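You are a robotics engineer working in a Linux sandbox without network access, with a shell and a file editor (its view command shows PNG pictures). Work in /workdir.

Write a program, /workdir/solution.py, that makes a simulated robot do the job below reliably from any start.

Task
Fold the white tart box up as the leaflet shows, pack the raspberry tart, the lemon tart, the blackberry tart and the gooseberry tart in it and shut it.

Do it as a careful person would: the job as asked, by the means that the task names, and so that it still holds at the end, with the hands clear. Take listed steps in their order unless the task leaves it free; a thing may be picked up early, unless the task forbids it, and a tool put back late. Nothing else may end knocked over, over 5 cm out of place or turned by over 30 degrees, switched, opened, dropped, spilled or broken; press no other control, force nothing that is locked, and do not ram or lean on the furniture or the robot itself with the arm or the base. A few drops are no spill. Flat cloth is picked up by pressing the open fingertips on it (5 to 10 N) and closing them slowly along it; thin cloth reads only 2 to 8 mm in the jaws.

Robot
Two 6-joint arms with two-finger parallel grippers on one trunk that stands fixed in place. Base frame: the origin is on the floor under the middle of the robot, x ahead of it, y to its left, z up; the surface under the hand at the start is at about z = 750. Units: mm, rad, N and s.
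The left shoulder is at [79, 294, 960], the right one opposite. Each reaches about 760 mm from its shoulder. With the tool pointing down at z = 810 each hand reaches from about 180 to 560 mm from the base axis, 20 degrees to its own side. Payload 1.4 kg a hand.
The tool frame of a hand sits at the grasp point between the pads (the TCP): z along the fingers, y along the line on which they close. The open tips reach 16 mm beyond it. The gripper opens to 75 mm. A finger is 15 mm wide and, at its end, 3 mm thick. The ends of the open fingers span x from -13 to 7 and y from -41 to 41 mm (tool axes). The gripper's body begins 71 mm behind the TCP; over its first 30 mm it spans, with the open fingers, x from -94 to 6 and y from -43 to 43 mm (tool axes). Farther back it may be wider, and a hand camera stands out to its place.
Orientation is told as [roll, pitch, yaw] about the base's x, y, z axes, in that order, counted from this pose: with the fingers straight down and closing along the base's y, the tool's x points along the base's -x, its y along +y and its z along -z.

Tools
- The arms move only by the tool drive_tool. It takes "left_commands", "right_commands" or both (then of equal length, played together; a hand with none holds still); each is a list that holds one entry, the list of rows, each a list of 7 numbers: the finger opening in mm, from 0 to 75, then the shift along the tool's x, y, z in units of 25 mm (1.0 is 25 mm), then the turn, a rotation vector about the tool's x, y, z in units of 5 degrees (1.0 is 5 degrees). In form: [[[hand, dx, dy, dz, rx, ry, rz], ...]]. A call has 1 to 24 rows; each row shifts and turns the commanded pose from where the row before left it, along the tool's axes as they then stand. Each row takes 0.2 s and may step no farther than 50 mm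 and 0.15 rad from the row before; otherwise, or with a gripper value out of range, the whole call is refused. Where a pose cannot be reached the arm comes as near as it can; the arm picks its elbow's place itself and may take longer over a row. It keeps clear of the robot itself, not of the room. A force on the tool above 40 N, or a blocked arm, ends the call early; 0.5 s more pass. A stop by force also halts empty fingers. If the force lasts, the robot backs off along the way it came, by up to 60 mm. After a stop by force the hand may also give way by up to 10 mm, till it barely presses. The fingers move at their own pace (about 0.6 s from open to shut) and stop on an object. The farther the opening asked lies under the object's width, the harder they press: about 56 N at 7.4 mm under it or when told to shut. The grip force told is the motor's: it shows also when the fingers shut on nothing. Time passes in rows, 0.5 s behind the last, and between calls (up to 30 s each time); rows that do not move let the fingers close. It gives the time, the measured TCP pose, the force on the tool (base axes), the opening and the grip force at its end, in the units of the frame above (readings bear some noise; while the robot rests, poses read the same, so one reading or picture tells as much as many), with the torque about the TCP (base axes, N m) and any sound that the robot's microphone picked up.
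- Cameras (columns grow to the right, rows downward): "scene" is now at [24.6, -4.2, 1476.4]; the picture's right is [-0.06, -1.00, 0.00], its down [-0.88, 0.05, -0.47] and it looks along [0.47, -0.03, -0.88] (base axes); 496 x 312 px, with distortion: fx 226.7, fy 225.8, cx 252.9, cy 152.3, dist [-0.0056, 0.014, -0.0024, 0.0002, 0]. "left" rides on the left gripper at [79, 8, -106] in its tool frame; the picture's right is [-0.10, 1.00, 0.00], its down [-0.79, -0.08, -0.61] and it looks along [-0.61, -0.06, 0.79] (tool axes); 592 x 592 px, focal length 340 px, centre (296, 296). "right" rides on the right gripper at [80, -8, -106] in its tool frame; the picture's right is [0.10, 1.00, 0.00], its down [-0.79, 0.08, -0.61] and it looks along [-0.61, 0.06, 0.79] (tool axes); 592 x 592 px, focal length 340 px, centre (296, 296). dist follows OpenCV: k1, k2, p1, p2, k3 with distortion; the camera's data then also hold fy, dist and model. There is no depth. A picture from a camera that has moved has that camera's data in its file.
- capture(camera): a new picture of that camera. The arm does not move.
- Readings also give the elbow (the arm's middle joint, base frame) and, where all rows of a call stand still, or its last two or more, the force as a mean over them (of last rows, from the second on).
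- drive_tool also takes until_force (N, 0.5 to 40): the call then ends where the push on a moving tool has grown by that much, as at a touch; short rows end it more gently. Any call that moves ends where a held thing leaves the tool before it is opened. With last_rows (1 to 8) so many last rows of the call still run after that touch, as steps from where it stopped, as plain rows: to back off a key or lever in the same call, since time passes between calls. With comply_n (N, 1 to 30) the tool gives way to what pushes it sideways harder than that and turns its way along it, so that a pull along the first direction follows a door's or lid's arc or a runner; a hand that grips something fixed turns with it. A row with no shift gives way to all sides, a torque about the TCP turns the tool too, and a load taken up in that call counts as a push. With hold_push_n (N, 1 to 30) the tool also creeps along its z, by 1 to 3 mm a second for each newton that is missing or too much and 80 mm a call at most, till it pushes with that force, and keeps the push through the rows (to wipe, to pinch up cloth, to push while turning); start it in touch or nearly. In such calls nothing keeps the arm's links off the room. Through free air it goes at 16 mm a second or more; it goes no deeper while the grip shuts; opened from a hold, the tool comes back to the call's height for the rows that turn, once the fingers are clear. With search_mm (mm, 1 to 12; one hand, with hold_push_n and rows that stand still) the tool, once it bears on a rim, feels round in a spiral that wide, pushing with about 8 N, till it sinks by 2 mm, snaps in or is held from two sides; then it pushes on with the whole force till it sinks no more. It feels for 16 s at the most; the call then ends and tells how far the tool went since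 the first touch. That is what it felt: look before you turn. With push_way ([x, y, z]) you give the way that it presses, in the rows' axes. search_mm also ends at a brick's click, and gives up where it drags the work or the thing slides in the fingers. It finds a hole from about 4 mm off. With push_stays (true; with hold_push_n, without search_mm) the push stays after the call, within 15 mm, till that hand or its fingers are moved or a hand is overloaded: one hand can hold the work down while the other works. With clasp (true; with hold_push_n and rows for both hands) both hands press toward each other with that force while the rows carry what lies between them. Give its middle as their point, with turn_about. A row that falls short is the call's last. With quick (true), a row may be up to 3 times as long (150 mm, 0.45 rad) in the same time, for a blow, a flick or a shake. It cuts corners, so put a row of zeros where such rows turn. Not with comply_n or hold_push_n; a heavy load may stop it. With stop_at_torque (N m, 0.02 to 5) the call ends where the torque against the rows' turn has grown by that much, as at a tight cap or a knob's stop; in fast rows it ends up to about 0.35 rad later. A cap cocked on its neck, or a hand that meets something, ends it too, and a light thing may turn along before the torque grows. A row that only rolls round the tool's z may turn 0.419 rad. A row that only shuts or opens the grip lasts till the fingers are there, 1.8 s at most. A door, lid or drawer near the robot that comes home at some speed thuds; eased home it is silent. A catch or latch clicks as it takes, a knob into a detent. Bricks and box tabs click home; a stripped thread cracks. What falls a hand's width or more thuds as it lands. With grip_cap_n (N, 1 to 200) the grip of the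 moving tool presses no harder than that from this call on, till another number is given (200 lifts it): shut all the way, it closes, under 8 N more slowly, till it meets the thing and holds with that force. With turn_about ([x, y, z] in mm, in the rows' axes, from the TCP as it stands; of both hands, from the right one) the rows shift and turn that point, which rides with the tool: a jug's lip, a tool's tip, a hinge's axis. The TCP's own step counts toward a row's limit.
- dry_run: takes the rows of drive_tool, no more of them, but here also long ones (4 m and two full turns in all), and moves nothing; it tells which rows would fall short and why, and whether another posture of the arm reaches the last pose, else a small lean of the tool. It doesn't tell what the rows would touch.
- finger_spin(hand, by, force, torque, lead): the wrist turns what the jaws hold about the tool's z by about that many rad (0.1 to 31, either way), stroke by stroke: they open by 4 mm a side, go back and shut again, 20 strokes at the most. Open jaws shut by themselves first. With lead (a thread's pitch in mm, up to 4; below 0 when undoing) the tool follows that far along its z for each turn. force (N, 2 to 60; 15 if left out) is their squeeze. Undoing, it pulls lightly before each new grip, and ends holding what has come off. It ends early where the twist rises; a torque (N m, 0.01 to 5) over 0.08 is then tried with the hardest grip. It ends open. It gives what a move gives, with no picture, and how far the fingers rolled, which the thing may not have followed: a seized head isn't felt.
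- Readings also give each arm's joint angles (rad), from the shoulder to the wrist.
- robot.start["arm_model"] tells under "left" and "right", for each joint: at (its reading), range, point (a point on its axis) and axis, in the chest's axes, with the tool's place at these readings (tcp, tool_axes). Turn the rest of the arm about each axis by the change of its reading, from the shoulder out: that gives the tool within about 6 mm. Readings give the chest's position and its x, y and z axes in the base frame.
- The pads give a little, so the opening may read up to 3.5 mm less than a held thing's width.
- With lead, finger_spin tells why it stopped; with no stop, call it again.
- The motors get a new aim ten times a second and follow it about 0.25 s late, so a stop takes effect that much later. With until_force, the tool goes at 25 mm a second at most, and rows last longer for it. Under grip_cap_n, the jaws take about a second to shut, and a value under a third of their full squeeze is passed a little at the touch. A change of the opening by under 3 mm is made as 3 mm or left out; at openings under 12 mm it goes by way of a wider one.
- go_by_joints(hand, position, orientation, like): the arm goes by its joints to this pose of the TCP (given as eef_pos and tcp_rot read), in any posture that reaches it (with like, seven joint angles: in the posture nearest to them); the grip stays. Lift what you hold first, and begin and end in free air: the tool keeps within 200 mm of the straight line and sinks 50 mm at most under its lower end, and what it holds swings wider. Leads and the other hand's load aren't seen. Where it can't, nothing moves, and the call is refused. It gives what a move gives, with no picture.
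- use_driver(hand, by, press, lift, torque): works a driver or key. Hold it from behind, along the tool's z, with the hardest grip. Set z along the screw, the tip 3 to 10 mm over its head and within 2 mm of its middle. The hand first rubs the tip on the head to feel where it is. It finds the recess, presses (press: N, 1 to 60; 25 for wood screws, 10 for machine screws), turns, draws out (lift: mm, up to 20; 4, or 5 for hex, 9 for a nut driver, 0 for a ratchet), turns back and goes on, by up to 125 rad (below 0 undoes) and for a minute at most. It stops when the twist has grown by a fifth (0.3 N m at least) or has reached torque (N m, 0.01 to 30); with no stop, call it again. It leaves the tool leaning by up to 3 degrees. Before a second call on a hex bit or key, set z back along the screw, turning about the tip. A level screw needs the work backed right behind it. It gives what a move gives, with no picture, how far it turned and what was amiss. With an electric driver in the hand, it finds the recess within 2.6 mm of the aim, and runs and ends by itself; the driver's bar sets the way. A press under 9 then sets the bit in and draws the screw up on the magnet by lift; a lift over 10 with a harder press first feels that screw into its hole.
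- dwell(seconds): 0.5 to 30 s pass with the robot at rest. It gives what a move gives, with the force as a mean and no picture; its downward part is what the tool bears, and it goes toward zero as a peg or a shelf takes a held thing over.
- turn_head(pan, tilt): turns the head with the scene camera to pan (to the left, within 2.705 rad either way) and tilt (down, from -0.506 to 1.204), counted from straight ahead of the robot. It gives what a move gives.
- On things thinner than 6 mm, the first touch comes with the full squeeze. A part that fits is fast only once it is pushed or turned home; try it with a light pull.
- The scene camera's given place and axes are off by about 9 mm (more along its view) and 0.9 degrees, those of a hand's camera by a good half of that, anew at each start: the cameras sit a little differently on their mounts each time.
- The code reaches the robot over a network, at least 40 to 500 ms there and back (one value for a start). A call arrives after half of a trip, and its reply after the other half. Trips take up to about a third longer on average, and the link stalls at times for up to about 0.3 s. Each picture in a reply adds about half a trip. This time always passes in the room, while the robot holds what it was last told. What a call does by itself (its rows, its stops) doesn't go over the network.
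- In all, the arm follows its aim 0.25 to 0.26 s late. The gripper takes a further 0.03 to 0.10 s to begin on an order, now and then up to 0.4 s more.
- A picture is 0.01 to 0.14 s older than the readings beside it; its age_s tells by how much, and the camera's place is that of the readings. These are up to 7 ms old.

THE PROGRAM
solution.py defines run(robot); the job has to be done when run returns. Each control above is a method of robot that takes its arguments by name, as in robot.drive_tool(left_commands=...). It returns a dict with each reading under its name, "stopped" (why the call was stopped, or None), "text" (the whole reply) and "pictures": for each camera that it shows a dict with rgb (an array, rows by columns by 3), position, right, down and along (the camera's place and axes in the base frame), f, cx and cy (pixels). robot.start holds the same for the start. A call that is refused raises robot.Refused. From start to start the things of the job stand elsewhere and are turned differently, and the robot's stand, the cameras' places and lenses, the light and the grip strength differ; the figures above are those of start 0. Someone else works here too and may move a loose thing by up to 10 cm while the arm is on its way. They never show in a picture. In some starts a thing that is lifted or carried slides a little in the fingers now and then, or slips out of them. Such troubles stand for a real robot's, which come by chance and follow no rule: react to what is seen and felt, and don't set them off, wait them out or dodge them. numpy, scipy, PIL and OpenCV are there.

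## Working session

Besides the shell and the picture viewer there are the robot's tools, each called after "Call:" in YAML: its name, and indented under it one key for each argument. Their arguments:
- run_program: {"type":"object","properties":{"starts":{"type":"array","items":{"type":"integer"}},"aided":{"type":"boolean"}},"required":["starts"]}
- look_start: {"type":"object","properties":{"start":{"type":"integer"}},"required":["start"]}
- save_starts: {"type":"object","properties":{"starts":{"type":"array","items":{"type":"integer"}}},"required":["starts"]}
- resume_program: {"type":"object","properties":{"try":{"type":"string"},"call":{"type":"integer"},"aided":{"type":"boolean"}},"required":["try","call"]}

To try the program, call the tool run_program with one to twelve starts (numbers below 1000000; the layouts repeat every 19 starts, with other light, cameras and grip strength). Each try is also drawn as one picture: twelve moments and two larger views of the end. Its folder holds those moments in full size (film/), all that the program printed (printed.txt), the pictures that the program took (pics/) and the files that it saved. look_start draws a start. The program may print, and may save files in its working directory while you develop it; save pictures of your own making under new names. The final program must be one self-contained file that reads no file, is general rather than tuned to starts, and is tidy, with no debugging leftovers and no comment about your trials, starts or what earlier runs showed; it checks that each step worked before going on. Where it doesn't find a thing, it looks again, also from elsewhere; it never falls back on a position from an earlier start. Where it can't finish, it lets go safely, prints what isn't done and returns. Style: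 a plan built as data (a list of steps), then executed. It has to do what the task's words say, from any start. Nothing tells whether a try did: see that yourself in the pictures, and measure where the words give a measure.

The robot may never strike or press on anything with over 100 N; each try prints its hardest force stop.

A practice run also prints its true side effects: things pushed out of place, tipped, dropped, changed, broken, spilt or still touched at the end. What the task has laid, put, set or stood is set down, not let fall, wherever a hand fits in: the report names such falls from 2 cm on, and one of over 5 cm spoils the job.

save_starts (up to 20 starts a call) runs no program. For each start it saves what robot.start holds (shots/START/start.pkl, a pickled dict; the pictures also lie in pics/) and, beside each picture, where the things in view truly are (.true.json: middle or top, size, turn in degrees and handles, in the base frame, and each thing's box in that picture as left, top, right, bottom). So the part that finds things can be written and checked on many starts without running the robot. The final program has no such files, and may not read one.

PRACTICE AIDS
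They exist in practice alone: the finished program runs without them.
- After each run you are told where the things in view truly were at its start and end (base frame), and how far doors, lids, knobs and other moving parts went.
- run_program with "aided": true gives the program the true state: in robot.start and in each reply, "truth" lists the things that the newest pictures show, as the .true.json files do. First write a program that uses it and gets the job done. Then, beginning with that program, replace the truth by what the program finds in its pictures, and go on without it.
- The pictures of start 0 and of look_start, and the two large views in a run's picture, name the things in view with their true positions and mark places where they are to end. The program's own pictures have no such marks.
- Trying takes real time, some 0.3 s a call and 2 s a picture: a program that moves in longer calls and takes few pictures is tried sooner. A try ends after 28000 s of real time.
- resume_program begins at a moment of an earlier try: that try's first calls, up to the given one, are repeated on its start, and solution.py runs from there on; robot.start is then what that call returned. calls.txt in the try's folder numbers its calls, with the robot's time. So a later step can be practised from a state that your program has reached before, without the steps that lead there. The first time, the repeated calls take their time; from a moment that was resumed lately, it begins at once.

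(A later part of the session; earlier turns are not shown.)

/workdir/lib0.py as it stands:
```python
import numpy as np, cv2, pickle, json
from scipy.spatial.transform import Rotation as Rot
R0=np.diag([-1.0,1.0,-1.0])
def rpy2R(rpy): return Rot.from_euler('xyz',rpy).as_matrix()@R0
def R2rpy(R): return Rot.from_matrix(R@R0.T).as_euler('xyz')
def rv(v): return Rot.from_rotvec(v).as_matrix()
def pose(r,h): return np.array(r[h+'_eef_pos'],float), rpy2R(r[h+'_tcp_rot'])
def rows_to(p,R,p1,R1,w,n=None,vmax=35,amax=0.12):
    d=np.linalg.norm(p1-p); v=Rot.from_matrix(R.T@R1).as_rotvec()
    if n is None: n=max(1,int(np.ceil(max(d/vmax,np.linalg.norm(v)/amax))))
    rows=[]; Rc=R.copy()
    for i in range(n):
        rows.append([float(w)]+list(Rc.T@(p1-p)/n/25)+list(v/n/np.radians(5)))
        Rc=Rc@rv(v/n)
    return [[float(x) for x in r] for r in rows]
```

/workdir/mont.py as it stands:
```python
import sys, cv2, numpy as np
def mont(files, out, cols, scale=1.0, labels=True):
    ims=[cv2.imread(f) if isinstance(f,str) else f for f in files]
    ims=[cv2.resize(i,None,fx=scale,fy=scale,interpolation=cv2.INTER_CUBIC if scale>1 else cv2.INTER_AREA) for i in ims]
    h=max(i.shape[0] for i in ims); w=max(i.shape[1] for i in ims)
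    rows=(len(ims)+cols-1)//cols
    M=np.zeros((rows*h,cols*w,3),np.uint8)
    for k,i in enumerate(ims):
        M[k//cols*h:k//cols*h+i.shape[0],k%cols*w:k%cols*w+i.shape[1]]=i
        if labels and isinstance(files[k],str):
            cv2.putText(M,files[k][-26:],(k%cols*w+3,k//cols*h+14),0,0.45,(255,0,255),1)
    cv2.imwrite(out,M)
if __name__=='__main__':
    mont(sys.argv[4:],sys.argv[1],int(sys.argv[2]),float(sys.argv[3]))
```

Call:
run_program:
  starts: [0]
  aided: true

```text
start 0: the program ran to its end; ended at 22 s after 28 calls; force stops 0; side effects: none; picture: runs/002_start0/film.png
truly, at the start (base frame, mm): white tart box middle [444.0, -156.0, 751.0], turned 166.0 degrees; raspberry tart middle [341.0, 183.0, 763.0], turned -32.0 degrees; white tart box inside top [444.0, -158.0, 753.0], turned 166.0 degrees; lemon tart middle [415.0, 138.0, 763.0], turned -32.0 degrees; blackberry tart middle [386.0, 256.0, 763.0], turned -32.0 degrees; gooseberry tart middle [460.0, 211.0, 763.0], turned -32.0 degrees; white tart box right side middle [336.0, -129.0, 751.0], turned to 0.0 degrees (shut 90.0, open 0.0); small baking sheet middle [401.0, 197.0, 755.0], turned -32.0 degrees; white tart box right front ear middle [365.0, -16.0, 751.0], turned to -0.0 degrees (shut 90.0, open 0.0); white tart box right back ear middle [309.0, -242.0, 751.0], turned to 0.0 degrees (shut 90.0, open 0.0); white tart box front wall middle [472.0, -44.0, 751.0], turned to -0.0 degrees (shut 90.0, open 0.0); white tart box wall top middle [479.0, -17.0, 751.0], turned to -0.0 degrees (shut 90.0, open 0.0); white tart box inner wall middle [486.0, 10.0, 751.0], turned to 0.0 degrees (shut 90.0, open 0.0); white tart box back wall middle [416.0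, -269.0, 751.0], turned to -0.0 degrees (shut 90.0, open 0.0); white tart box left side middle [552.0, -183.0, 751.0], turned to 0.0 degrees (shut 90.0, open 0.0); white tart box left front ear middle [580.0, -69.0, 751.0], turned to -0.0 degrees (shut 90.0, open 0.0)
truly, at the end (base frame, mm): white tart box middle [444.0, -156.0, 751.0], turned 166.0 degrees; raspberry tart middle [341.0, 183.0, 763.0], turned -32.0 degrees; white tart box inside top [444.0, -158.0, 753.0], turned 166.0 degrees; lemon tart middle [415.0, 138.0, 763.0], turned -32.0 degrees; blackberry tart middle [386.0, 256.0, 763.0], turned -32.0 degrees; gooseberry tart middle [460.0, 211.0, 763.0], turned -32.0 degrees; white tart box front wall middle [472.0, -44.0, 751.0], turned to -0.0 degrees (shut 90.0, open 0.0); white tart box right side middle [336.0, -129.0, 751.0], turned to 0.0 degrees (shut 90.0, open 0.0); white tart box left side middle [552.0, -183.0, 751.0], turned to 0.0 degrees (shut 90.0, open 0.0); white tart box back wall middle [416.0, -269.0, 751.0], turned to -0.0 degrees (shut 90.0, open 0.0); white tart box wall top middle [479.0, -17.0, 751.0], turned to -0.0 degrees (shut 90.0, open 0.0); white tart box right front ear middle [365.0, -16.0, 751.0], turned to -0.0 degrees (shut 90.0, open 0.0); white tart box left front ear middle [580.0, -69.0, 751.0], turned to -0.0 degrees (shut 90.0, open 0.0); white tart box inner wall middle [486.0, 10.0, 751.0], turned to 0.0 degrees (shut 90.0, open 0.0); white tart box right back ear middle [309.0, -242.0, 751.0], turned to 0.0 degrees (shut 90.0, open 0.0); white tart box left back ear middle [524.0, -296.0, 751.0], turned to 0.0 degrees (shut 90.0, open 0.0)
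truly, parts that move: white tart box right side turns from 90 (shut) to 0 (open) degrees: 0 at the start, 0 to 0 on the way, 0 at the end; white tart box right front ear turns from 90 (shut) to 0 (open) degrees: -0 at the start, -0 to -0 on the way, -0 at the end; white tart box right back ear turns from 90 (shut) to 0 (open) degrees: 0 at the start, 0 to 0 on the way, 0 at the end; white tart box front wall turns from 90 (shut) to 0 (open) degrees: -0 at the start, -0 to -0 on the way, -0 at the end; white tart box wall top turns from 90 (shut) to 0 (open) degrees: -0 at the start, -0 to -0 on the way, -0 at the end; white tart box inner wall turns from 90 (shut) to 0 (open) degrees: 0 at the start, 0 to 0 on the way, 0 at the end; white tart box back wall turns from 90 (shut) to 0 (open) degrees: -0 at the start, -0 to -0 on the way, -0 at the end; white tart box left side turns from 90 (shut) to 0 (open) degrees: 0 at the start, 0 to 0 on the way, 0 at the end
 [415.0, 138.0, 763.0], 'size': [53.0, 53.0, 19.0], 'yaw': -32.0, 'tilt': 0, 'foot_top_z': [754.0, 773.0]}, {'name': 'blackberry tart', 'centre': [386.0, 256.0, 763.0], 'size': [53.0, 53.0, 19.0], 'yaw': -32.0, 'tilt': 0, 'foot_top_z': [754.0, 773.0]}, {'name': 'gooseberry tart', 'centre': [460.0, 211.0, 763.0], 'size': [53.0, 53.0, 19.0], 'yaw': -32.0, 'tilt': 0, 'foot_top_z': [754.0, 773.0]}, {'name': 'white tart box front wall', 'centre': [472.0, -44.0, 751.0], 'moves': 'turns', 'axis': [0.97, -0.24, 0.0], 'pivot': [467.0, -68.0, 751.0], 'now': -0.0, 'shut_open': [90.0, 0.0]}, {'name': 'white tart box right side', 'centre': [336.0, -129.0, 751.0], 'moves': 'turns', 'axis': [0.24, 0.97, 0.0], 'pivot': [360.0, -135.0, 751.0], 'now': 0.0, 'shut_open': [90.0, 0.0]}, {'name': 'white tart box left side', 'centre':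 [552.0, -183.0, 751.0], 'moves': 'turns', 'axis': [-0.24, -0.97, 0.0], 'pivot': [528.0, -177.0, 751.0], 'now': 0.0, 'shut_open': [90.0, 0.0]}, {'name': 'white tart box back wall', 'centre': [416.0, -269.0, 751.0], 'moves': 'turns', 'axis': [-0.97, 0.24, 0.0], 'pivot': [422.0, -245.0, 751.0], 'now': -0.0, 'shut_open': [90.0, 0.0]}, {'name': 'white tart box wall top', 'centre': [479.0, -17.0, 751.0], 'moves': 'turns', 'axis': [0.97, -0.24, 0.0], 'pivot': [478.0, -20.0, 751.0], 'now': -0.0, 'shut_open': [90.0, 0.0]}, {'name': 'white tart box right front ear', 'centre': [365.0, -16.0, 751.0], 'handles': [[375.0, 6.0, 751.0]], 'moves': 'turns', 'axis': [0.97, -0.24, 0.0], 'pivot': [357.0, -44.0, 751.0], 'now': -0.0, 'shut_open': [90.0, 0.0]}, {'name': 'white tart box left front ear', 'centre': [580.0, -69.0, 751.0], 'handles': [[576.0, -45.0, 751.0]], 'moves': 'turns', 'axis': [0.97, -0.24, 0.0], 'pivot': [574.0, -98.0, 751.0], 'now': -0.0, 'shut_open': [90.0, 0.0]}, {'name': 'white tart box inner wall', 'centre': [486.0, 10.0, 751.0], 'handles': [[490.0, 26.0, 751.0]], 'moves': 'turns', 'axis': [0.97, -0.24, 0.0], 'pivot': [480.0, -13.0, 751.0], 'now': 0.0, 'shut_open': [90.0, 0.0]}, {'name': 'white tart box right back ear', 'centre': [309.0, -242.0, 751.0], 'handles': [[308.0, -263.0, 751.0]], 'moves': 'turns', 'axis': [-0.97, 0.24, 0.0], 'pivot': [314.0, -215.0, 751.0], 'now': 0.0, 'shut_open': [90.0, 0.0]}, {'name': 'white tart box left back ear', 'centre': [524.0, -296.0, 751.0], 'handles': [[509.0, -314.0, 751.0]], 'moves': 'turns', 'axis': [-0.97, 0.24, 0.0], 'pivot': [531.0, -269.0, 751.0], 'now': 0.0, 'shut_open': [90.0, 0.0]}], 'pictures': {}}
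```

```bash
cd /workdir; ls runs/002_start0 runs/002_start0/*/; cut -c1-400 runs/002_start0/printed.txt; head -40 runs/002_start0/calls.txt | cut -c1-200
```

```text
runs/002_start0:
calls.txt
film
film.png
pics
printed.txt
solution.py
truth.pkl

runs/002_start0/film/:
00_0s.png
01_0s.png
02_5s.png
03_5s.png
04_10s.png
05_10s.png
06_15s.png
07_15s.png
08_20s.png
09_20s.png
10_22s.png
11_22s.png

runs/002_start0/pics/:
000_left.json
000_left.png
000_right.json
000_right.png
000_scene.json
000_scene.png
003_scene.json
003_scene.png
005_right.json
005_right.png
007_right.json
007_right.png
010_right.json
010_right.png
012_right.json
012_right.png
014_right.json
014_right.png
016_right.json
016_right.png
019_right.json
019_right.png
021_right.json
021_right.png
['Refused', 'start']
want [250, 420, 1000] [0, 0, 0]
left t 2.0 [250.3, 418.6, 998.7] [0.009, -0.005, 0.026] [-2.5, -1.5, -1.9] 74.9 [-0.468, -0.04, 0.0, 1.789, 1.384, 1.576, -0.442] None []
t: 2.0
left_eef_pos: [250.3, 418.6, 998.7]
left_tcp_rot: [0.009, -0.005, 0.026]
left_contact_force: [-2.5, -1.5, -1.9]
left_ft_torque: [0.01, -0.03, 0.05]
left_width: 74.9
left_gripper_force: 0.1
left_joint angles: [-0.468, -0.04, 0.0, 1.789, 1.384, 1.576, -0.442]
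left_elbow: [69.1, 304.0, 1224.0]
right_eef_pos: [323.7, -88.7, 963.8]
right_tcp_rot: [-0.001, -0.009, 0.007]
right_contact_force: [0.1, 0.1, 0.6]
right_ft_torque: [0.0, -0.02, 0.01]
right_width: 74.9
right_gripper_force: 0.1
right_joint angles: [0.606, 0.387, 0.0, 1.422, 1.325, 1.578, 0.599]
right_elbow: [159.0, -232.2, 1204.1]
left joints allow a turn about the tool's z of: [1.571, -2.793]
chest position: [0.1, -0.1, 960.0]
chest axes: [[1.0, 0.0, 0.0], [0.0, 1.0, 0.0], [0.0, 0.0, 1.0]]
head pan, tilt: [-0.059, 1.077]
want [250, -420, 1050] [0, 0, 0]
right t 4.5 [262.8, -370.2, 1034.7] [-0.011, -0.007, -0.01] [-3.9, 0.7, -3.3] 74.9 [-0.272, -0.047, 0.0, 1.653, 1.527, 1.58, -0.262] None []
dict_keys(['stopped', 'text', 'taken', 'truth', 'pictures'])
taken
want [380, -150, 1020] [0, -0.35, 0]
right t 6.8 [373.4, -146.9, 1023.4] [0.009, -0.33, 0.031] [-4.0, -2.6, -3.3] 74.9 [0.464, 0.176, 0.0, 1.452, 1.206, 1.7, 0.414] None []
want [480, -120, 980] [0, -0.35, 0]
right t 8.2 [485.7, -120.8, 984.8] [0.015, -0.379, -0.032] [-6.2, -2.9, -3.2] 74.9 [0.412, 0.599, 0.0, 1.026, 1.166, 1.716, 0.415] None []
want [480, -250, 980] [0, -0.35, 0]
right t 9.7 [477.4, -252.8, 976.0] [-0.025, -0.325, -0.01] [6.8, 0.7, 2.1] 74.9 [0.126, 0.45, 0.0, 1.281, 1.093, 1.639, 0.129] None []
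want [480, -250, 900] [0, -0.35, 0]
right t 10.9 [476.4, -250.8, 903.0] [0.004, -0.34, 0.009] [-0.7, -1.0, 2.7] 74.9 [0.12, 0.447, 0.0, 1.578, 0.777, 1.604, 0.106] None []
want [480, -120, 900] [0, -0.35, 0]
right t 12.4 [485.9, -115.7, 901.6] [0.023, -0.382, 0.025] [-5.7, -3.6, -1.4] 74.9 [0.417, 0.593, 0.0, 1.367, 0.819, 1.693, 0.367] None []
want [400, -150, 950] [0, 0.5, 0]
right t 14.1 [445.1, -133.0, 924.5] [0.004, 0.051, -0.014] [-9.0, -3.3, -2.6] 74.9 [0.363, 0.866, 0.0, 0.822, 1.501, 1.548, 0.375] None []
want [400, -330, 950] [0, 0.5, 0]
right t 14.9 [442.5, -143.7, 920.8] [0.0, 0.077, -0.014] [7.6, 3.9, 1.1] 74.9 [0.34, 0.862, 0.0, 0.85, 1.503, 1.545, 0.354] None []
want [440, -50, 880] [0, 0.5, 0]
right t 15.8 [440.8, -142.7, 920.3] [0.003, 0.084, -0.012] [-4.1, -0.7, -2.6] 74.9 [0.342, 0.86, 0.0, 0.857, 1.503, 1.539, 0.353] None []
right t 16.6 [440.8, -142.6, 920.3] [0.003, 0.084, -0.012] [-3.2, -1.2, -3.2] 74.9 [0.342, 0.86, 0.0, 0.857, 1.503, 1.538, 0.353] None []
right t 17.4 [440.8, -142.6, 920.4] [0.005, 0.084, -0.012] [-2.8, -0.3, -2.9] 74.9 [0.342, 0.86, 0.0, 0.857, 1.503, 1.538, 0.353] None []
right t 18.2 [440.9, -142.5, 920.4] [0.005, 0.084, -0.012] [-3.8, -0.9, -2.5] 74.9 [0.342, 0.859, 0.0, 0.855, 1.503, 1.538, 0.353] None []
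right t 18.9 [441.4, -141.4, 921.0] [0.005, 0.08, -0.01] [-4.7, -0.9, -3.3] 74.9 [0.344, 0.86, 0.0, 0.852, 1.503, 1.538, 0.353] None []
right t 19.7 [441.3, -141.1, 921.1] [0.007, 0.08, -0.008] [-2.9, -2.3, -1.6] 74.9 [0.344, 0.86, 0.0, 0.852, 1.503, 1.538, 0.353] None []
right t 20.5 [442.8, -139.4, 921.5] [0.009, 0.073, -0.007] [2.2, -1.4, -0.6] 74.9 [0.347, 0.864, 0.0, 0.841, 1.503, 1.538, 0.353] None []
right t 21.2 [441.6, -139.0, 920.7] [0.007, 0.077, -0.005] [2.9, 1.2, 1.5] 74.9 [0.349, 0.864, 0.0, 0.846, 1.503, 1.538, 0.353] None []
right t 22.0 [441.9, -137.2, 921.6] [0.009, 0.073, -0.002] [-6.2, -3.1, -3.1] 74.9 [0.353, 0.864, 0.0, 0.841, 1.503, 1.538, 0.354] None []
{'stopped': None, 'text': 'right hand would fall short: row 1 (row 1: joint 4 at its end (1 is at the shoulder); short by 500.0 mm and 0.0 rad; no clear posture reaches the last pose from here)', 'right hand would fall short': 'row 1 (row 1: joint 4 at its end (1 is at the shoulder); short by 500.0 mm and 0.0 rad; no clear posture reaches the last pose from here)', 'truth': [{'name': 'white tart b
1 2.0 s drive_tool
2 4.5 s drive_tool
3 4.6 s capture
4 6.8 s drive_tool
5 6.8 s capture
6 8.2 s drive_tool
7 8.3 s capture
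8 9.7 s drive_tool
9 9.8 s capture
10 10.9 s drive_tool
11 11.0 s capture
12 12.4 s drive_tool
13 12.5 s capture
14 14.1 s drive_tool
15 14.1 s capture
16 14.9 s drive_tool
17 15.0 s capture
18 15.8 s drive_tool
19 15.8 s capture
20 16.6 s drive_tool
21 17.4 s drive_tool
22 18.2 s drive_tool
23 18.9 s drive_tool
24 19.7 s drive_tool
25 20.5 s drive_tool
26 21.2 s drive_tool
27 22.0 s drive_tool
28 22.1 s dry_run
```

```bash
cd /workdir; P=runs/002_start0/pics; python3 mont.py v/a.png 3 1 $P/005_right.png $P/007_right.png $P/010_right.png $P/012_right.png $P/014_right.png $P/016_right.png; python3 mont.py v/b.png 1 3.5 $P/003_scene.png
```

```text
(no output)
```

View /workdir/v/a.png

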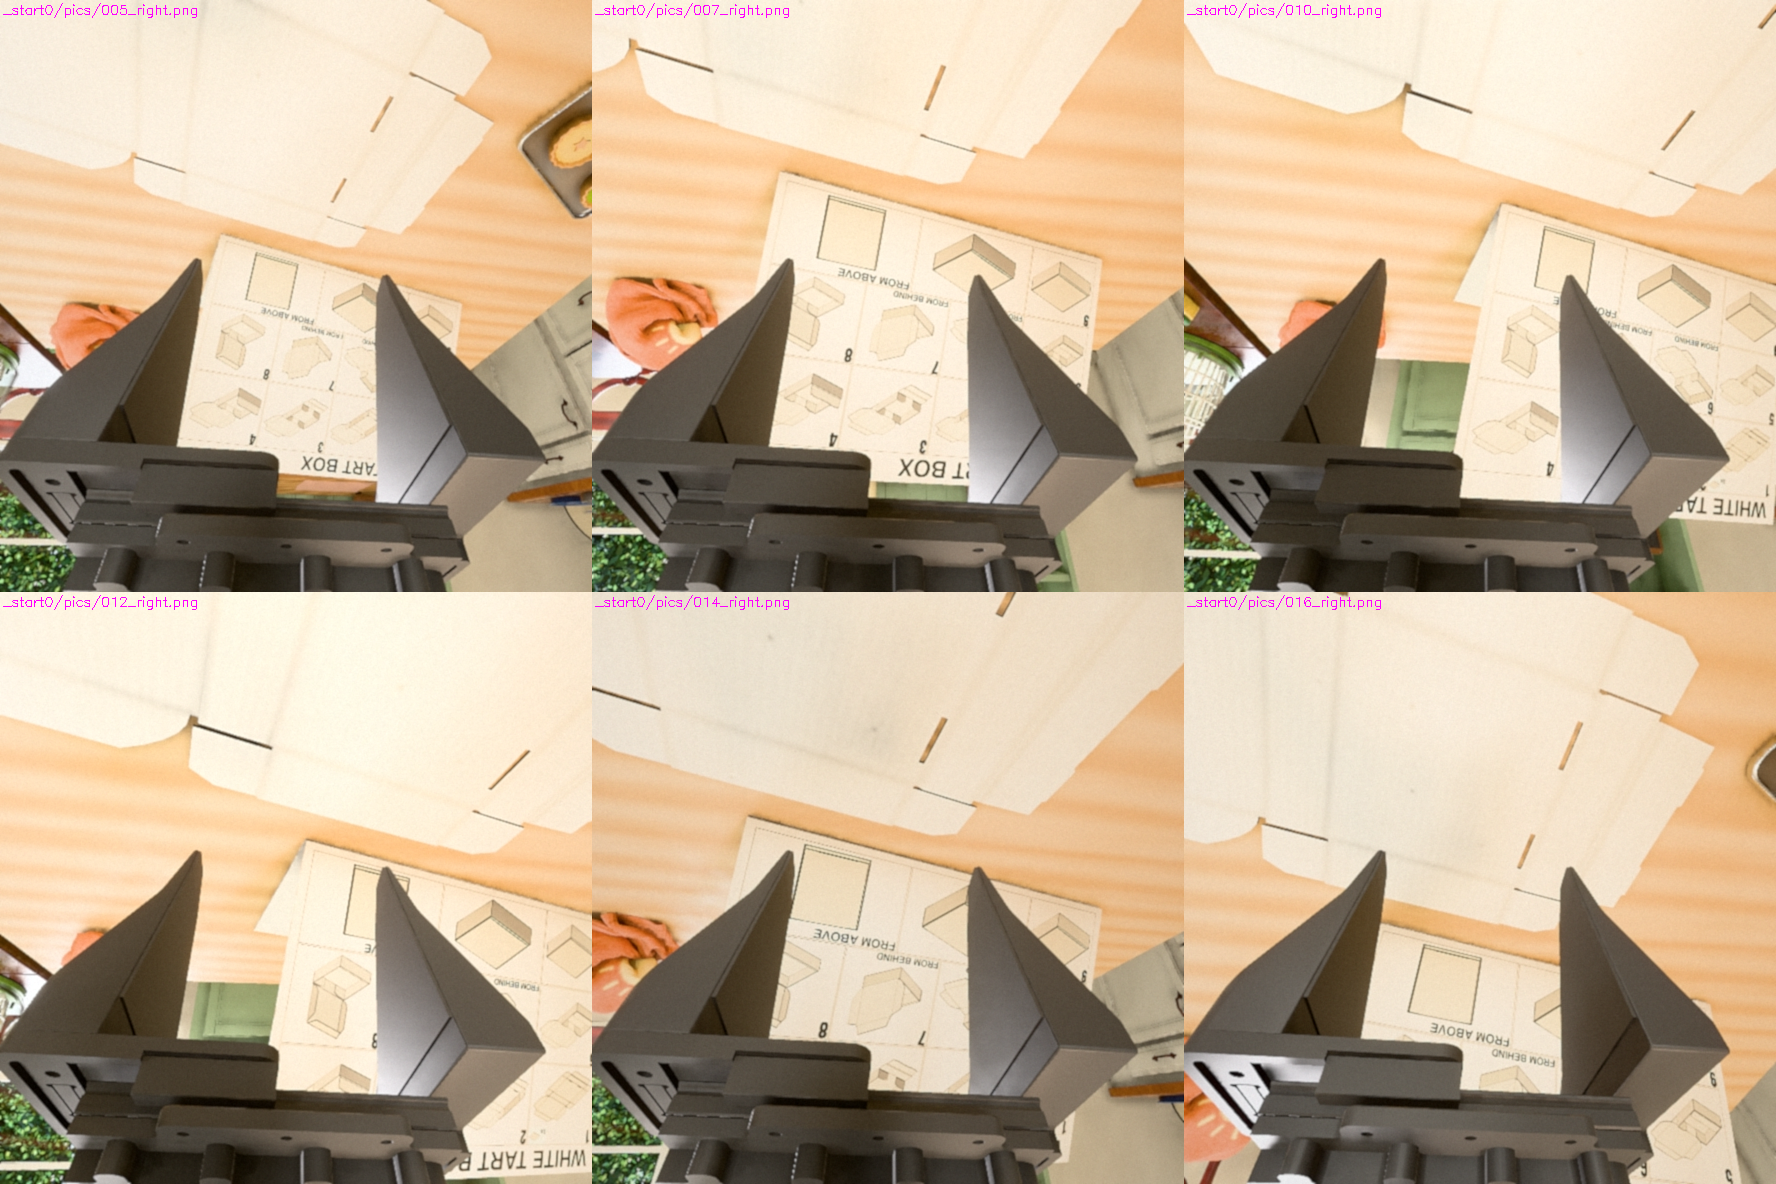

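View /workdir/v/b.png

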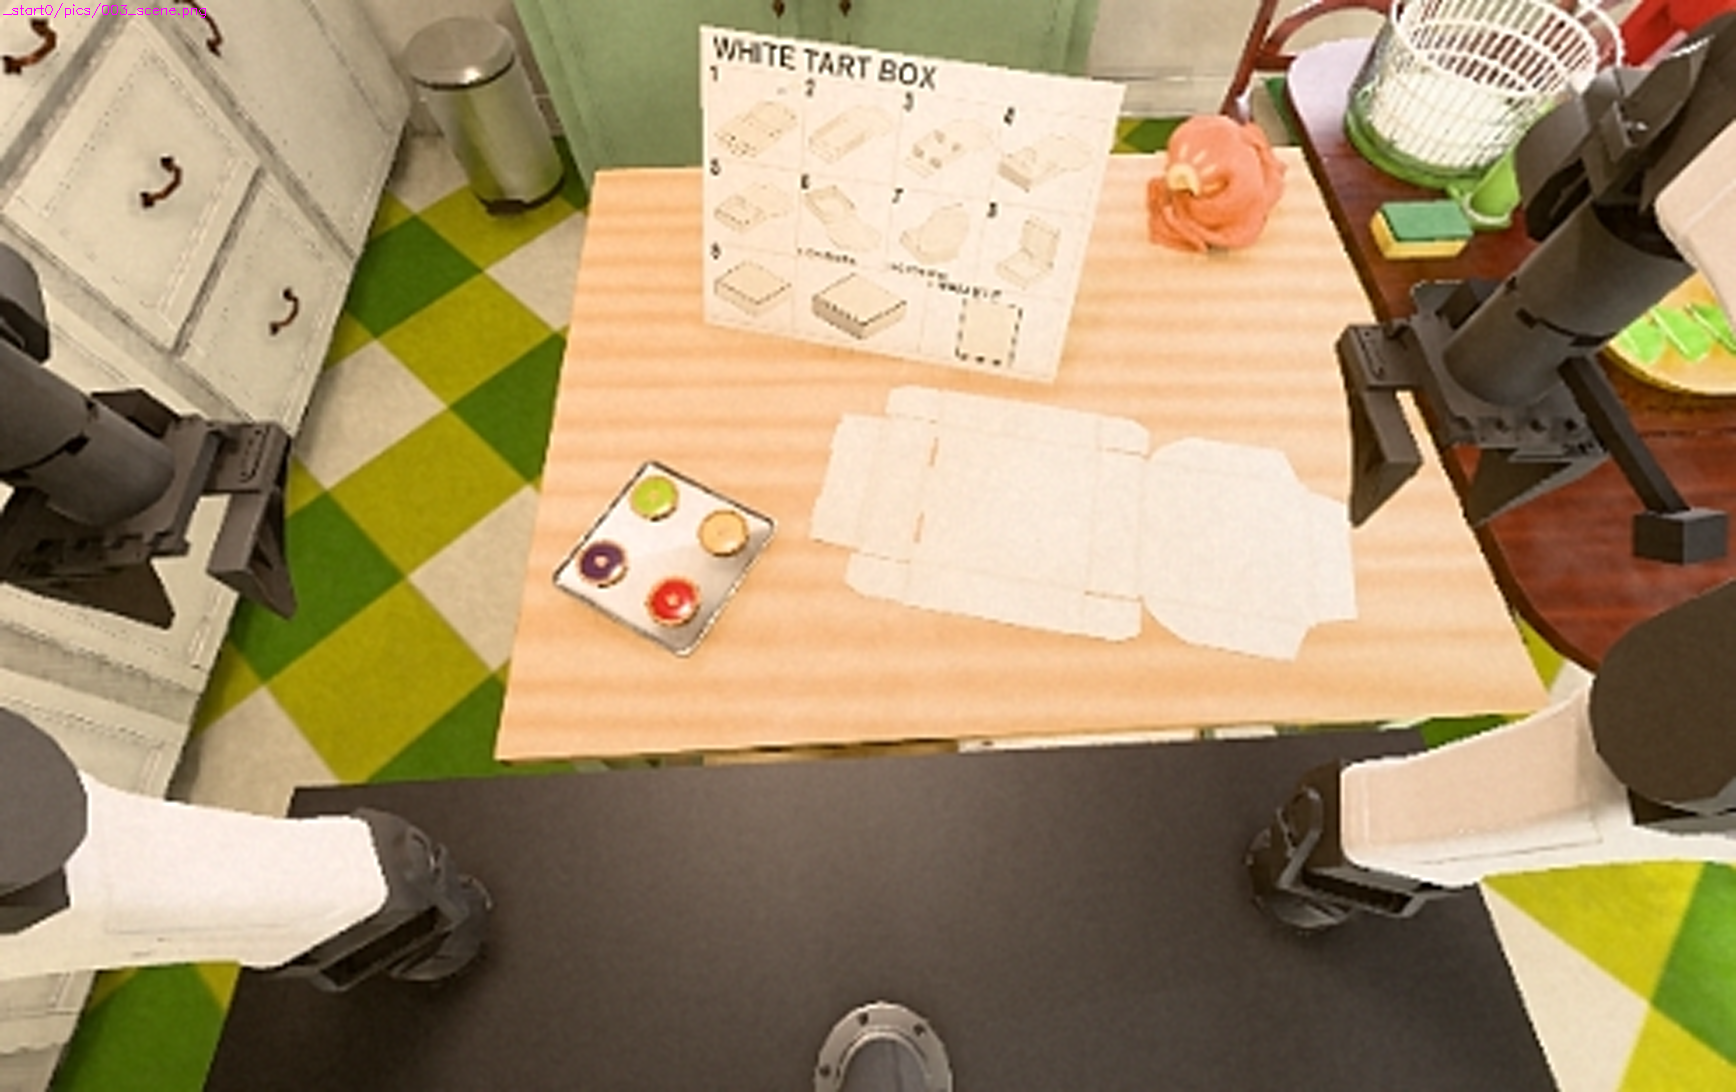

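```bash
cd /workdir; cat >> lib0.py <<'E'
class Kin:
    def __init__(s,start,h):
        m=start['arm_model'][h]
        s.idx=[0,1,3,4,5,6]
        s.at=np.array(m['at'])[s.idx]; s.rng=np.array(m['range'])[s.idx]
        C=np.array(start['chest axes']).T; c=np.array(start['chest position'])
        s.pt=np.array(m['point'])[s.idx]@C.T+c; ax=np.array(m['axis'])[s.idx]@C.T
        s.ax=ax/np.linalg.norm(ax,axis=1)[:,None]
        s.tcp=C@np.array(m['tcp'])+c
        u,_,vt=np.linalg.svd(C@np.array(m['tool_axes']).T); s.R=u@vt
    def fk(s,q,full=False):
        R=np.eye(3); t=np.zeros(3); pts=[]; axs=[]
        for i in range(6):
            pts.append(R@s.pt[i]+t); axs.append(R@s.ax[i])
            a=s.ax[i]; d=q[i]-s.at[i]
            K=np.array([[0,-a[2],a[1]],[a[2],0,-a[0]],[-a[1],a[0],0]])
            Q=np.eye(3)+np.sin(d)*K+(1-np.cos(d))*K@K
            t=t+R@(s.pt[i]-Q@s.pt[i]); R=R@Q
        p=R@s.tcp+t
        if full: return p,R@s.R,np.array(pts),np.array(axs)
        return p,R@s.R
    def ik(s,p,R,q0,margin=0.04,it=60):
        q=np.array(q0,float)
        for _ in range(it):
            pc,Rc,pts,axs=s.fk(q,True)
            e=np.r_[(p-pc)/200,Rot.from_matrix(R@Rc.T).as_rotvec()]
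            if np.abs(e).max()<1e-4: break
            J=np.r_[np.cross(axs,pc-pts).T/200,axs.T]
            dq=np.linalg.solve(J.T@J+1e-4*np.eye(6),J.T@e)
            q=np.clip(q+dq*min(1,0.4/np.abs(dq).max()),s.rng[:,0]+margin,s.rng[:,1]-margin)
        return q,np.abs(e).max()<2e-3
def ray(pic,u,v):
    x=(np.asarray(u,float)-pic['cx'])/pic['f']; y=(np.asarray(v,float)-pic['cy'])/pic.get('fy',pic['f'])
    if 'dist' in pic:
        xy=cv2.undistortPoints(np.stack([x,y],-1).reshape(-1,1,2),np.eye(3),np.array(pic['dist'],float)).reshape(np.shape(x)+(2,)); x,y=xy[...,0],xy[...,1]
    return x[...,None]*np.array(pic['right'])+y[...,None]*np.array(pic['down'])+np.array(pic['along'])
def onz(pic,u,v,z):
    d=ray(pic,u,v); p=np.array(pic['position']); return p+d*((z-p[2])/d[...,2])[...,None]
def proj(pic,P):
    d=np.asarray(P,float)-np.array(pic['position']); z=d@np.array(pic['along'])
    x=d@np.array(pic['right'])/z; y=d@np.array(pic['down'])/z
    if 'dist' in pic:
        k1,k2,p1,p2,k3=pic['dist']; r2=x*x+y*y; k=1+k1*r2+k2*r2*r2+k3*r2**3
        x,y=x*k+2*p1*x*y+p2*(r2+2*x*x), y*k+p1*(r2+2*y*y)+2*p2*x*y
    return np.stack([pic['cx']+pic['f']*x,pic['cy']+pic.get('fy',pic['f'])*y],-1)
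E
python3 - <<'E'
from lib0 import *
s=pickle.load(open('shots/0/start.pkl','rb'))
pic=json.load(open('runs/002_start0/pics/003_scene.json'))
for u,v in [(705,323),(1055,381)]: print(onz(pic,u/3.5,v/3.5,750))
for u,v in [(700,27),(1124,85)]: print(onz(pic,u/3.5,v/3.5,1015))
for u,v in [(497,758),(1548,712),(596,170),(1310,147)]: print('table',onz(pic,u/3.5,v/3.5,750))
K=Kin(s,'right')
print(K.pt,K.ax)
print(K.fk(np.array([0.353, 0.864, 0.841, 1.503, 1.538, 0.354])))
E
```

```text
[717.72198023 173.16298671 750.        ]
[ 603.77675317 -236.0477657   750.        ]
[ 860.06520051  131.78072678 1015.        ]
[ 740.93449412 -273.39722816 1015.        ]
table [204.2219007  336.16155659 750.        ]
table [ 188.91519618 -627.25857112  750.        ]
table [1007.25037946  336.16140125  750.        ]
table [ 994.66072704 -659.38065282  750.        ]
[[  59.98    -300.124    919.1    ]
 [  76.38456 -288.73056  960.     ]
 [ 158.50732 -231.8634  1204.4    ]
 [ 365.96476  -88.34636 1204.5    ]
 [ 398.77384  -65.65948 1130.7    ]
 [ 366.66484  -88.14664 1095.2    ]] [[ 0.          0.          1.        ]
 [-0.56909951  0.82226866  0.        ]
 [-0.56909951  0.82226866  0.        ]
 [-0.56909951  0.82226866  0.        ]
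 [-0.82225386 -0.56908926 -0.00600019]
 [ 0.00869881 -0.0021034  -0.99995995]]
(array([ 441.84094903, -137.53228298,  921.63303938]), array([[-0.99728992,  0.00275004, -0.07352042],
       [ 0.00217758,  0.9999667 ,  0.0078655 ],
       [ 0.07353961,  0.00768409, -0.99726269]]))
```

```bash
cd /workdir; cat lib0.py > solution.py; cat >> solution.py <<'E'
def show(r,h):
    print(h,'t',r['t'],r[h+'_eef_pos'],r[h+'_tcp_rot'],r[h+'_contact_force'],r[h+'_width'],r[h+'_joint angles'],r['stopped'])
def run(robot):
    r=robot.start
    def go(h,p1,R1,w=75):
        nonlocal r
        p,R=pose(r,h)
        rows=rows_to(p,R,np.array(p1,float),R1,w)
        for k in range(0,len(rows),24):
            r=robot.drive_tool(**{h+'_commands':[rows[k:k+24]]})
        print('want',np.round(p1),R2rpy(R1).round(2)); show(r,h)
    BL=np.array([718,173,750.]);BR=np.array([604,-236,750.]);TL=np.array([860,132,1015.])
    e1=BR-BL; e2=TL-BL; n=np.cross(e1,e2); n/=np.linalg.norm(n)
    print(n)
    for h,cols in (('left',[0.125,0.375]),('right',[0.625,0.875])):
        for c in cols:
            for rr in ([0.17,0.47,0.77] if c in(0.125,0.625) else [0.77,0.47,0.17]):
                P=BL+e1*c+e2*rr
                yaw=np.arctan2(-n[1],-n[0])
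                R=rpy2R([0,-0.85,yaw])
                look=R@np.array([-0.2,0,0.98])
                cam=P-look*185
                p=cam-R@np.array([79,0,-106])
                go(h,p,R)
                robot.capture(camera=h)
        go(h,[300,250 if h=='left' else -250,950],rpy2R([0,0,0]))
E
```

```text
(no output)
```

Call:
run_program:
  starts: [0]

```text
start 0: the program ran to its end; ended at 22 s after 26 calls; force stops 0; side effects: none; picture: runs/003_start0/film.png
truly, at the start (base frame, mm): white tart box middle [444.0, -156.0, 751.0], turned 166.0 degrees; raspberry tart middle [341.0, 183.0, 763.0], turned -32.0 degrees; white tart box inside top [444.0, -158.0, 753.0], turned 166.0 degrees; lemon tart middle [415.0, 138.0, 763.0], turned -32.0 degrees; blackberry tart middle [386.0, 256.0, 763.0], turned -32.0 degrees; gooseberry tart middle [460.0, 211.0, 763.0], turned -32.0 degrees; white tart box right side middle [336.0, -129.0, 751.0], turned to 0.0 degrees (shut 90.0, open 0.0); small baking sheet middle [401.0, 197.0, 755.0], turned -32.0 degrees; white tart box right front ear middle [365.0, -16.0, 751.0], turned to -0.0 degrees (shut 90.0, open 0.0); white tart box right back ear middle [309.0, -242.0, 751.0], turned to 0.0 degrees (shut 90.0, open 0.0); white tart box front wall middle [472.0, -44.0, 751.0], turned to -0.0 degrees (shut 90.0, open 0.0); white tart box wall top middle [479.0, -17.0, 751.0], turned to -0.0 degrees (shut 90.0, open 0.0); white tart box inner wall middle [486.0, 10.0, 751.0], turned to 0.0 degrees (shut 90.0, open 0.0); white tart box back wall middle [416.0, -269.0, 751.0], turned to -0.0 degrees (shut 90.0, open 0.0); white tart box left side middle [552.0, -183.0, 751.0], turned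 to 0.0 degrees (shut 90.0, open 0.0); white tart box left front ear middle [580.0, -69.0, 751.0], turned to -0.0 degrees (shut 90.0, open 0.0)
truly, at the end (base frame, mm): white tart box middle [444.0, -156.0, 751.0], turned 166.0 degrees; raspberry tart middle [341.0, 183.0, 763.0], turned -32.0 degrees; white tart box inside top [444.0, -158.0, 753.0], turned 166.0 degrees; lemon tart middle [415.0, 138.0, 763.0], turned -32.0 degrees; blackberry tart middle [386.0, 256.0, 763.0], turned -32.0 degrees; gooseberry tart middle [460.0, 211.0, 763.0], turned -32.0 degrees; white tart box right back ear middle [309.0, -242.0, 751.0], turned to 0.0 degrees (shut 90.0, open 0.0); white tart box back wall middle [416.0, -269.0, 751.0], turned to -0.0 degrees (shut 90.0, open 0.0); white tart box right lid wing middle [290.0, -356.0, 751.0], turned to 0.0 degrees (shut 90.0, open 0.0); white tart box right side middle [336.0, -129.0, 751.0], turned to 0.0 degrees (shut 90.0, open 0.0); small baking sheet middle [401.0, 197.0, 755.0], turned -32.0 degrees; white tart box lid middle [389.0, -377.0, 751.0], turned to 0.0 degrees (shut 90.0, open 0.0); white tart box left back ear middle [524.0, -296.0, 751.0], turned to 0.0 degrees (shut 90.0, open 0.0); white tart box right front ear middle [365.0, -16.0, 751.0], turned to -0.0 degrees (shut 90.0, open 0.0); white tart box left lid wing middle [487.0, -405.0, 751.0], turned to 0.0 degrees (shut 90.0, open 0.0); white tart box lid flap middle [363.0, -480.0, 751.0], turned to 0.0 degrees (shut 90.0, open 0.0)
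truly, parts that move: white tart box right side turns from 90 (shut) to 0 (open) degrees: 0 at the start, 0 to 0 on the way, 0 at the end; white tart box right front ear turns from 90 (shut) to 0 (open) degrees: -0 at the start, -0 to -0 on the way, -0 at the end; white tart box right back ear turns from 90 (shut) to 0 (open) degrees: 0 at the start, 0 to 0 on the way, 0 at the end; white tart box front wall turns from 90 (shut) to 0 (open) degrees: -0 at the start, -0 to -0 on the way, -0 at the end; white tart box wall top turns from 90 (shut) to 0 (open) degrees: -0 at the start, -0 to -0 on the way, -0 at the end; white tart box inner wall turns from 90 (shut) to 0 (open) degrees: 0 at the start, 0 to 0 on the way, 0 at the end; white tart box back wall turns from 90 (shut) to 0 (open) degrees: -0 at the start, -0 to -0 on the way, -0 at the end; white tart box left side turns from 90 (shut) to 0 (open) degrees: 0 at the start, 0 to 0 on the way, 0 at the end
[-0.84128736  0.23449085  0.48708276]
want [700. 123. 876.] [-0.   -0.85 -0.27]
left t 2.8 [692.4, 121.8, 877.8] [-0.005, -0.833, -0.255] [-9.0, 2.0, 0.4] 74.9 [0.276, 1.114, 0.0, 0.716, 0.48, 1.581, 0.014] None
want [743. 110. 956.] [-0.   -0.85 -0.27]
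left t 3.6 [715.1, 117.4, 905.7] [-0.004, -0.9, -0.26] [-4.3, 0.1, 0.4] 74.9 [0.272, 1.264, 0.0, 0.351, 0.628, 1.578, 0.009] None
want [ 785.   98. 1035.] [-0.   -0.85 -0.27]
left t 4.5 [710.0, 118.7, 902.0] [-0.003, -0.873, -0.262] [-5.5, 1.0, 0.7] 74.9 [0.272, 1.274, 0.0, 0.325, 0.67, 1.578, 0.007] None
want [ 757.   -4. 1035.] [-0.   -0.85 -0.27]
left t 5.4 [709.0, 117.6, 901.5] [-0.003, -0.869, -0.263] [1.0, -0.6, 0.1] 74.9 [0.274, 1.274, 0.0, 0.326, 0.674, 1.578, 0.007] None
want [714.   8. 956.] [-0.   -0.85 -0.27]
left t 6.2 [707.8, 116.0, 901.2] [-0.003, -0.866, -0.265] [-2.4, -0.3, -1.1] 74.9 [0.278, 1.274, 0.0, 0.325, 0.677, 1.578, 0.009] None
want [672.  20. 876.] [-0.   -0.85 -0.27]
left t 7.7 [666.5, 19.1, 873.1] [0.002, -0.836, -0.3] [-8.5, 4.5, 0.2] 74.9 [0.456, 1.241, 0.0, 0.483, 0.588, 1.689, 0.105] None
want [300 250 950] [0. 0. 0.]
left t 10.9 [301.5, 248.6, 948.7] [0.007, -0.019, 0.032] [2.9, -0.5, 0.6] 74.9 [0.18, 0.061, 0.0, 1.885, 1.18, 1.581, 0.211] None
want [643. -82. 876.] [-0.   -0.85 -0.27]
right t 13.6 [636.4, -77.3, 876.8] [0.005, -0.833, -0.274] [-9.2, -3.7, 0.3] 74.9 [0.469, 1.035, 0.0, 0.84, 0.585, 2.091, 0.553] None
want [686. -94. 956.] [-0.   -0.85 -0.27]
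right t 14.7 [669.7, -85.6, 922.4] [0.049, -0.893, -0.319] [-4.1, -1.1, 0.1] 74.9 [0.436, 1.229, 0.0, 0.319, 0.829, 2.093, 0.518] None
want [ 728. -106. 1035.] [-0.   -0.85 -0.27]
right t 15.5 [662.6, -89.3, 911.3] [-0.004, -0.857, -0.277] [-1.7, -0.6, -1.9] 74.9 [0.436, 1.246, 0.0, 0.304, 0.876, 2.093, 0.517] None
want [ 700. -209. 1035.] [-0.   -0.85 -0.27]
right t 16.6 [663.7, -111.9, 926.8] [-0.023, -0.843, -0.264] [0.4, 0.6, -2.8] 74.9 [0.4, 1.241, 0.0, 0.244, 0.944, 2.068, 0.485] None
want [ 657. -196.  956.] [-0.   -0.85 -0.27]
right t 18.1 [658.5, -196.6, 957.0] [0.016, -0.857, -0.286] [7.1, 2.0, 0.3] 74.9 [0.25, 0.84, 0.0, 0.913, 0.6, 1.953, 0.368] None
want [ 615. -184.  876.] [-0.   -0.85 -0.27]
right t 19.4 [609.3, -185.5, 871.6] [-0.023, -0.819, -0.229] [8.5, 1.3, -2.4] 74.9 [0.293, 0.723, 0.0, 1.435, 0.244, 1.965, 0.377] None
want [ 300 -250  950] [0. 0. 0.]
right t 22.0 [309.5, -243.7, 941.5] [0.002, -0.066, -0.025] [2.9, 0.9, 0.3] 74.9 [0.194, 0.054, 0.0, 1.915, 1.11, 1.583, 0.218] None
```

```bash
cd /workdir; P=runs/003_start0/pics; ls $P | grep png | tr '\n' ' '; python3 - <<'E'
import cv2,glob
from mont import mont
fs=sorted(glob.glob('runs/003_start0/pics/0*_[lr]*.png'))[2:]
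ims=[cv2.imread(f)[::-1,::-1] for f in fs]
ims=[cv2.convertScaleAbs(i,alpha=1.8,beta=-200) for i in ims]
sel=[ims[k] for k in (0,1,5,7,10,11)]
mont(sel,'v/a.png',3,1.0)
E
```

```text
000_left.png 000_right.png 000_scene.png 002_left.png 004_left.png 006_left.png 009_left.png 011_left.png 013_left.png 017_right.png 019_right.png 021_right.png 024_right.png 026_right.png 028_right.png 
```

View /workdir/v/a.png

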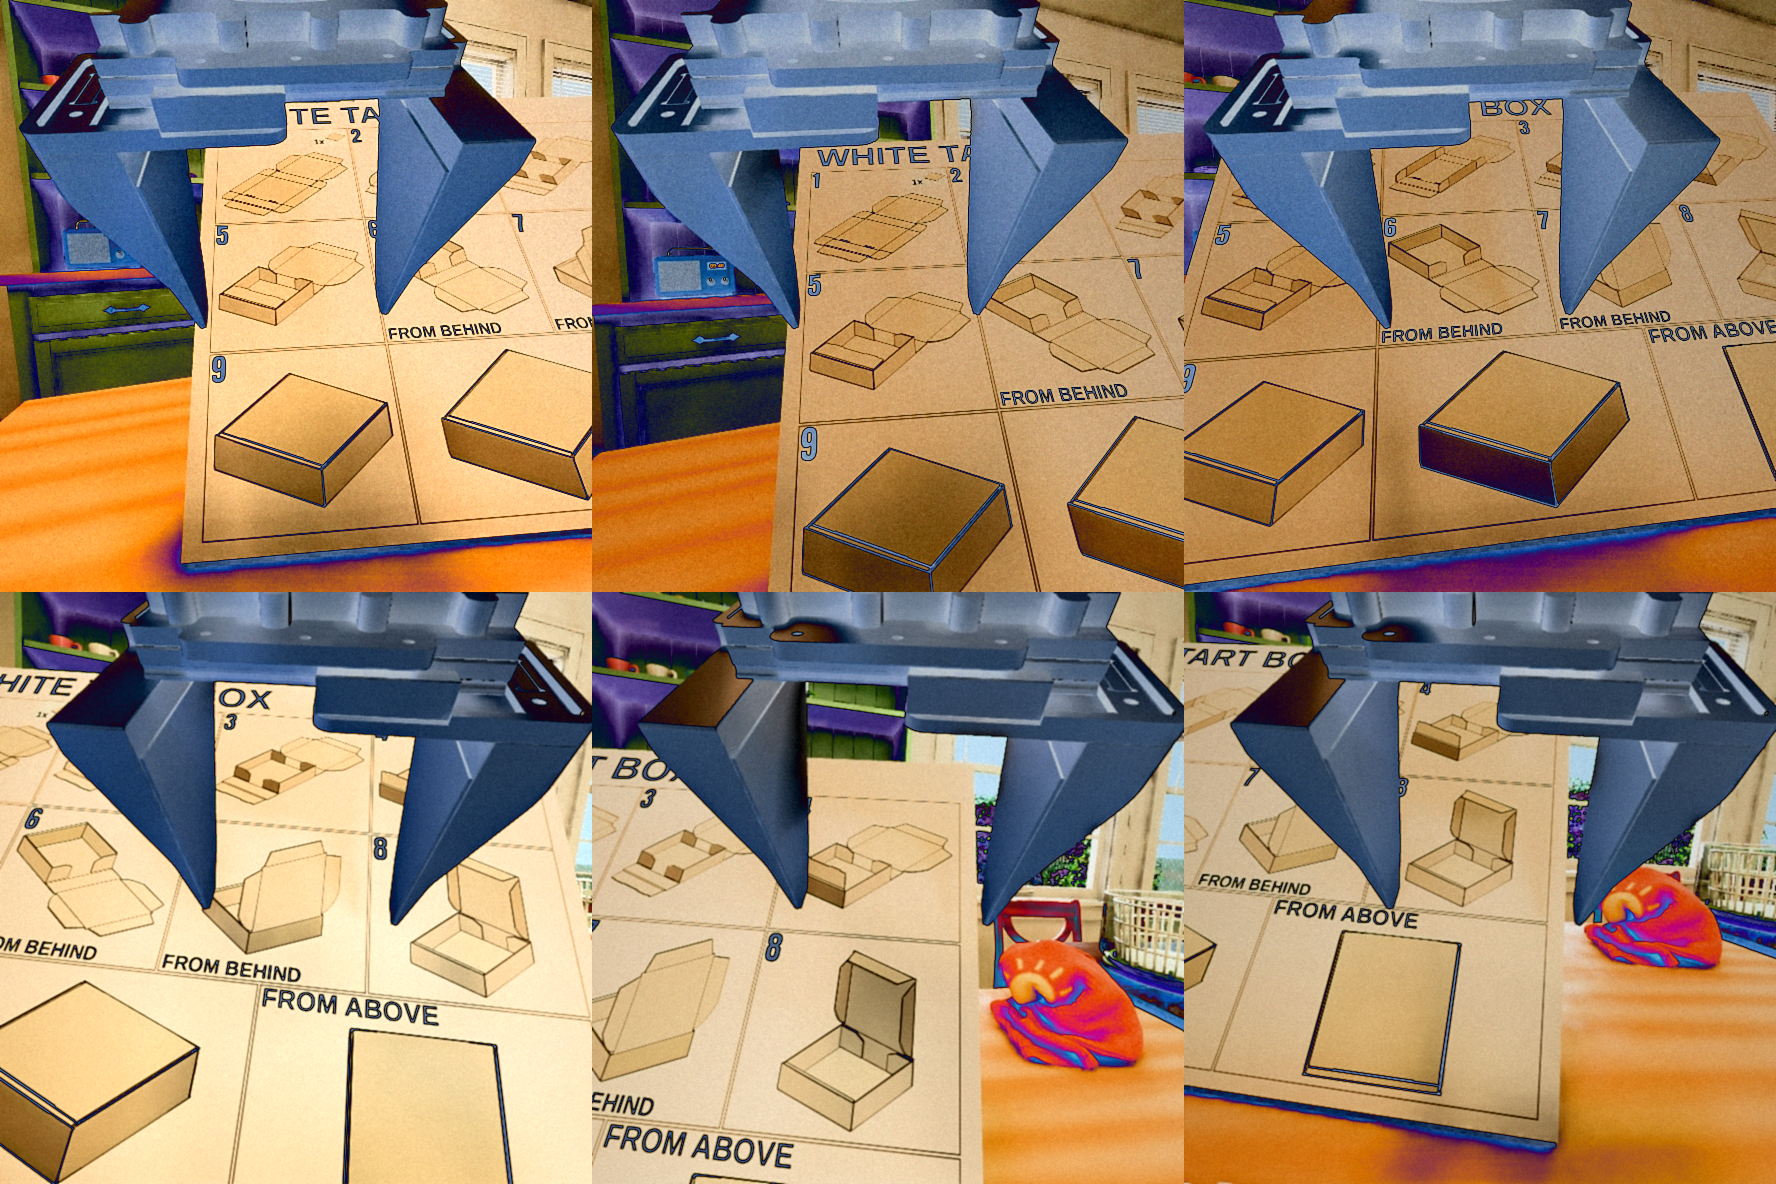

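```bash
cd /workdir; python3 - <<'E'
import cv2,glob,numpy as np
from mont import mont
fs=sorted(glob.glob('runs/003_start0/pics/0*_[lr]*.png'))[2:]
ims=[cv2.imread(f)[::-1,::-1] for f in fs]
def crop(k,x,y,s=170):
    g=cv2.cvtColor(np.ascontiguousarray(ims[k][y:y+s,x:x+s]),cv2.COLOR_BGR2GRAY).astype(float)
    hi=np.percentile(g,98); g=np.clip((g-hi+90)/90*255,0,255).astype(np.uint8)
    return cv2.cvtColor(cv2.resize(g,(560,560),interpolation=cv2.INTER_CUBIC),cv2.COLOR_GRAY2BGR)
sel=[crop(1,205,150),crop(5,190,90,150),crop(7,205,110),crop(10,205,180),crop(1,210,255),crop(5,195,195),crop(10,0,335,170),crop(10,165,350,195),crop(5,215,340,240)]
mont(sel,'v/a.png',3,1.0)
E
```

```text
(no output)
```

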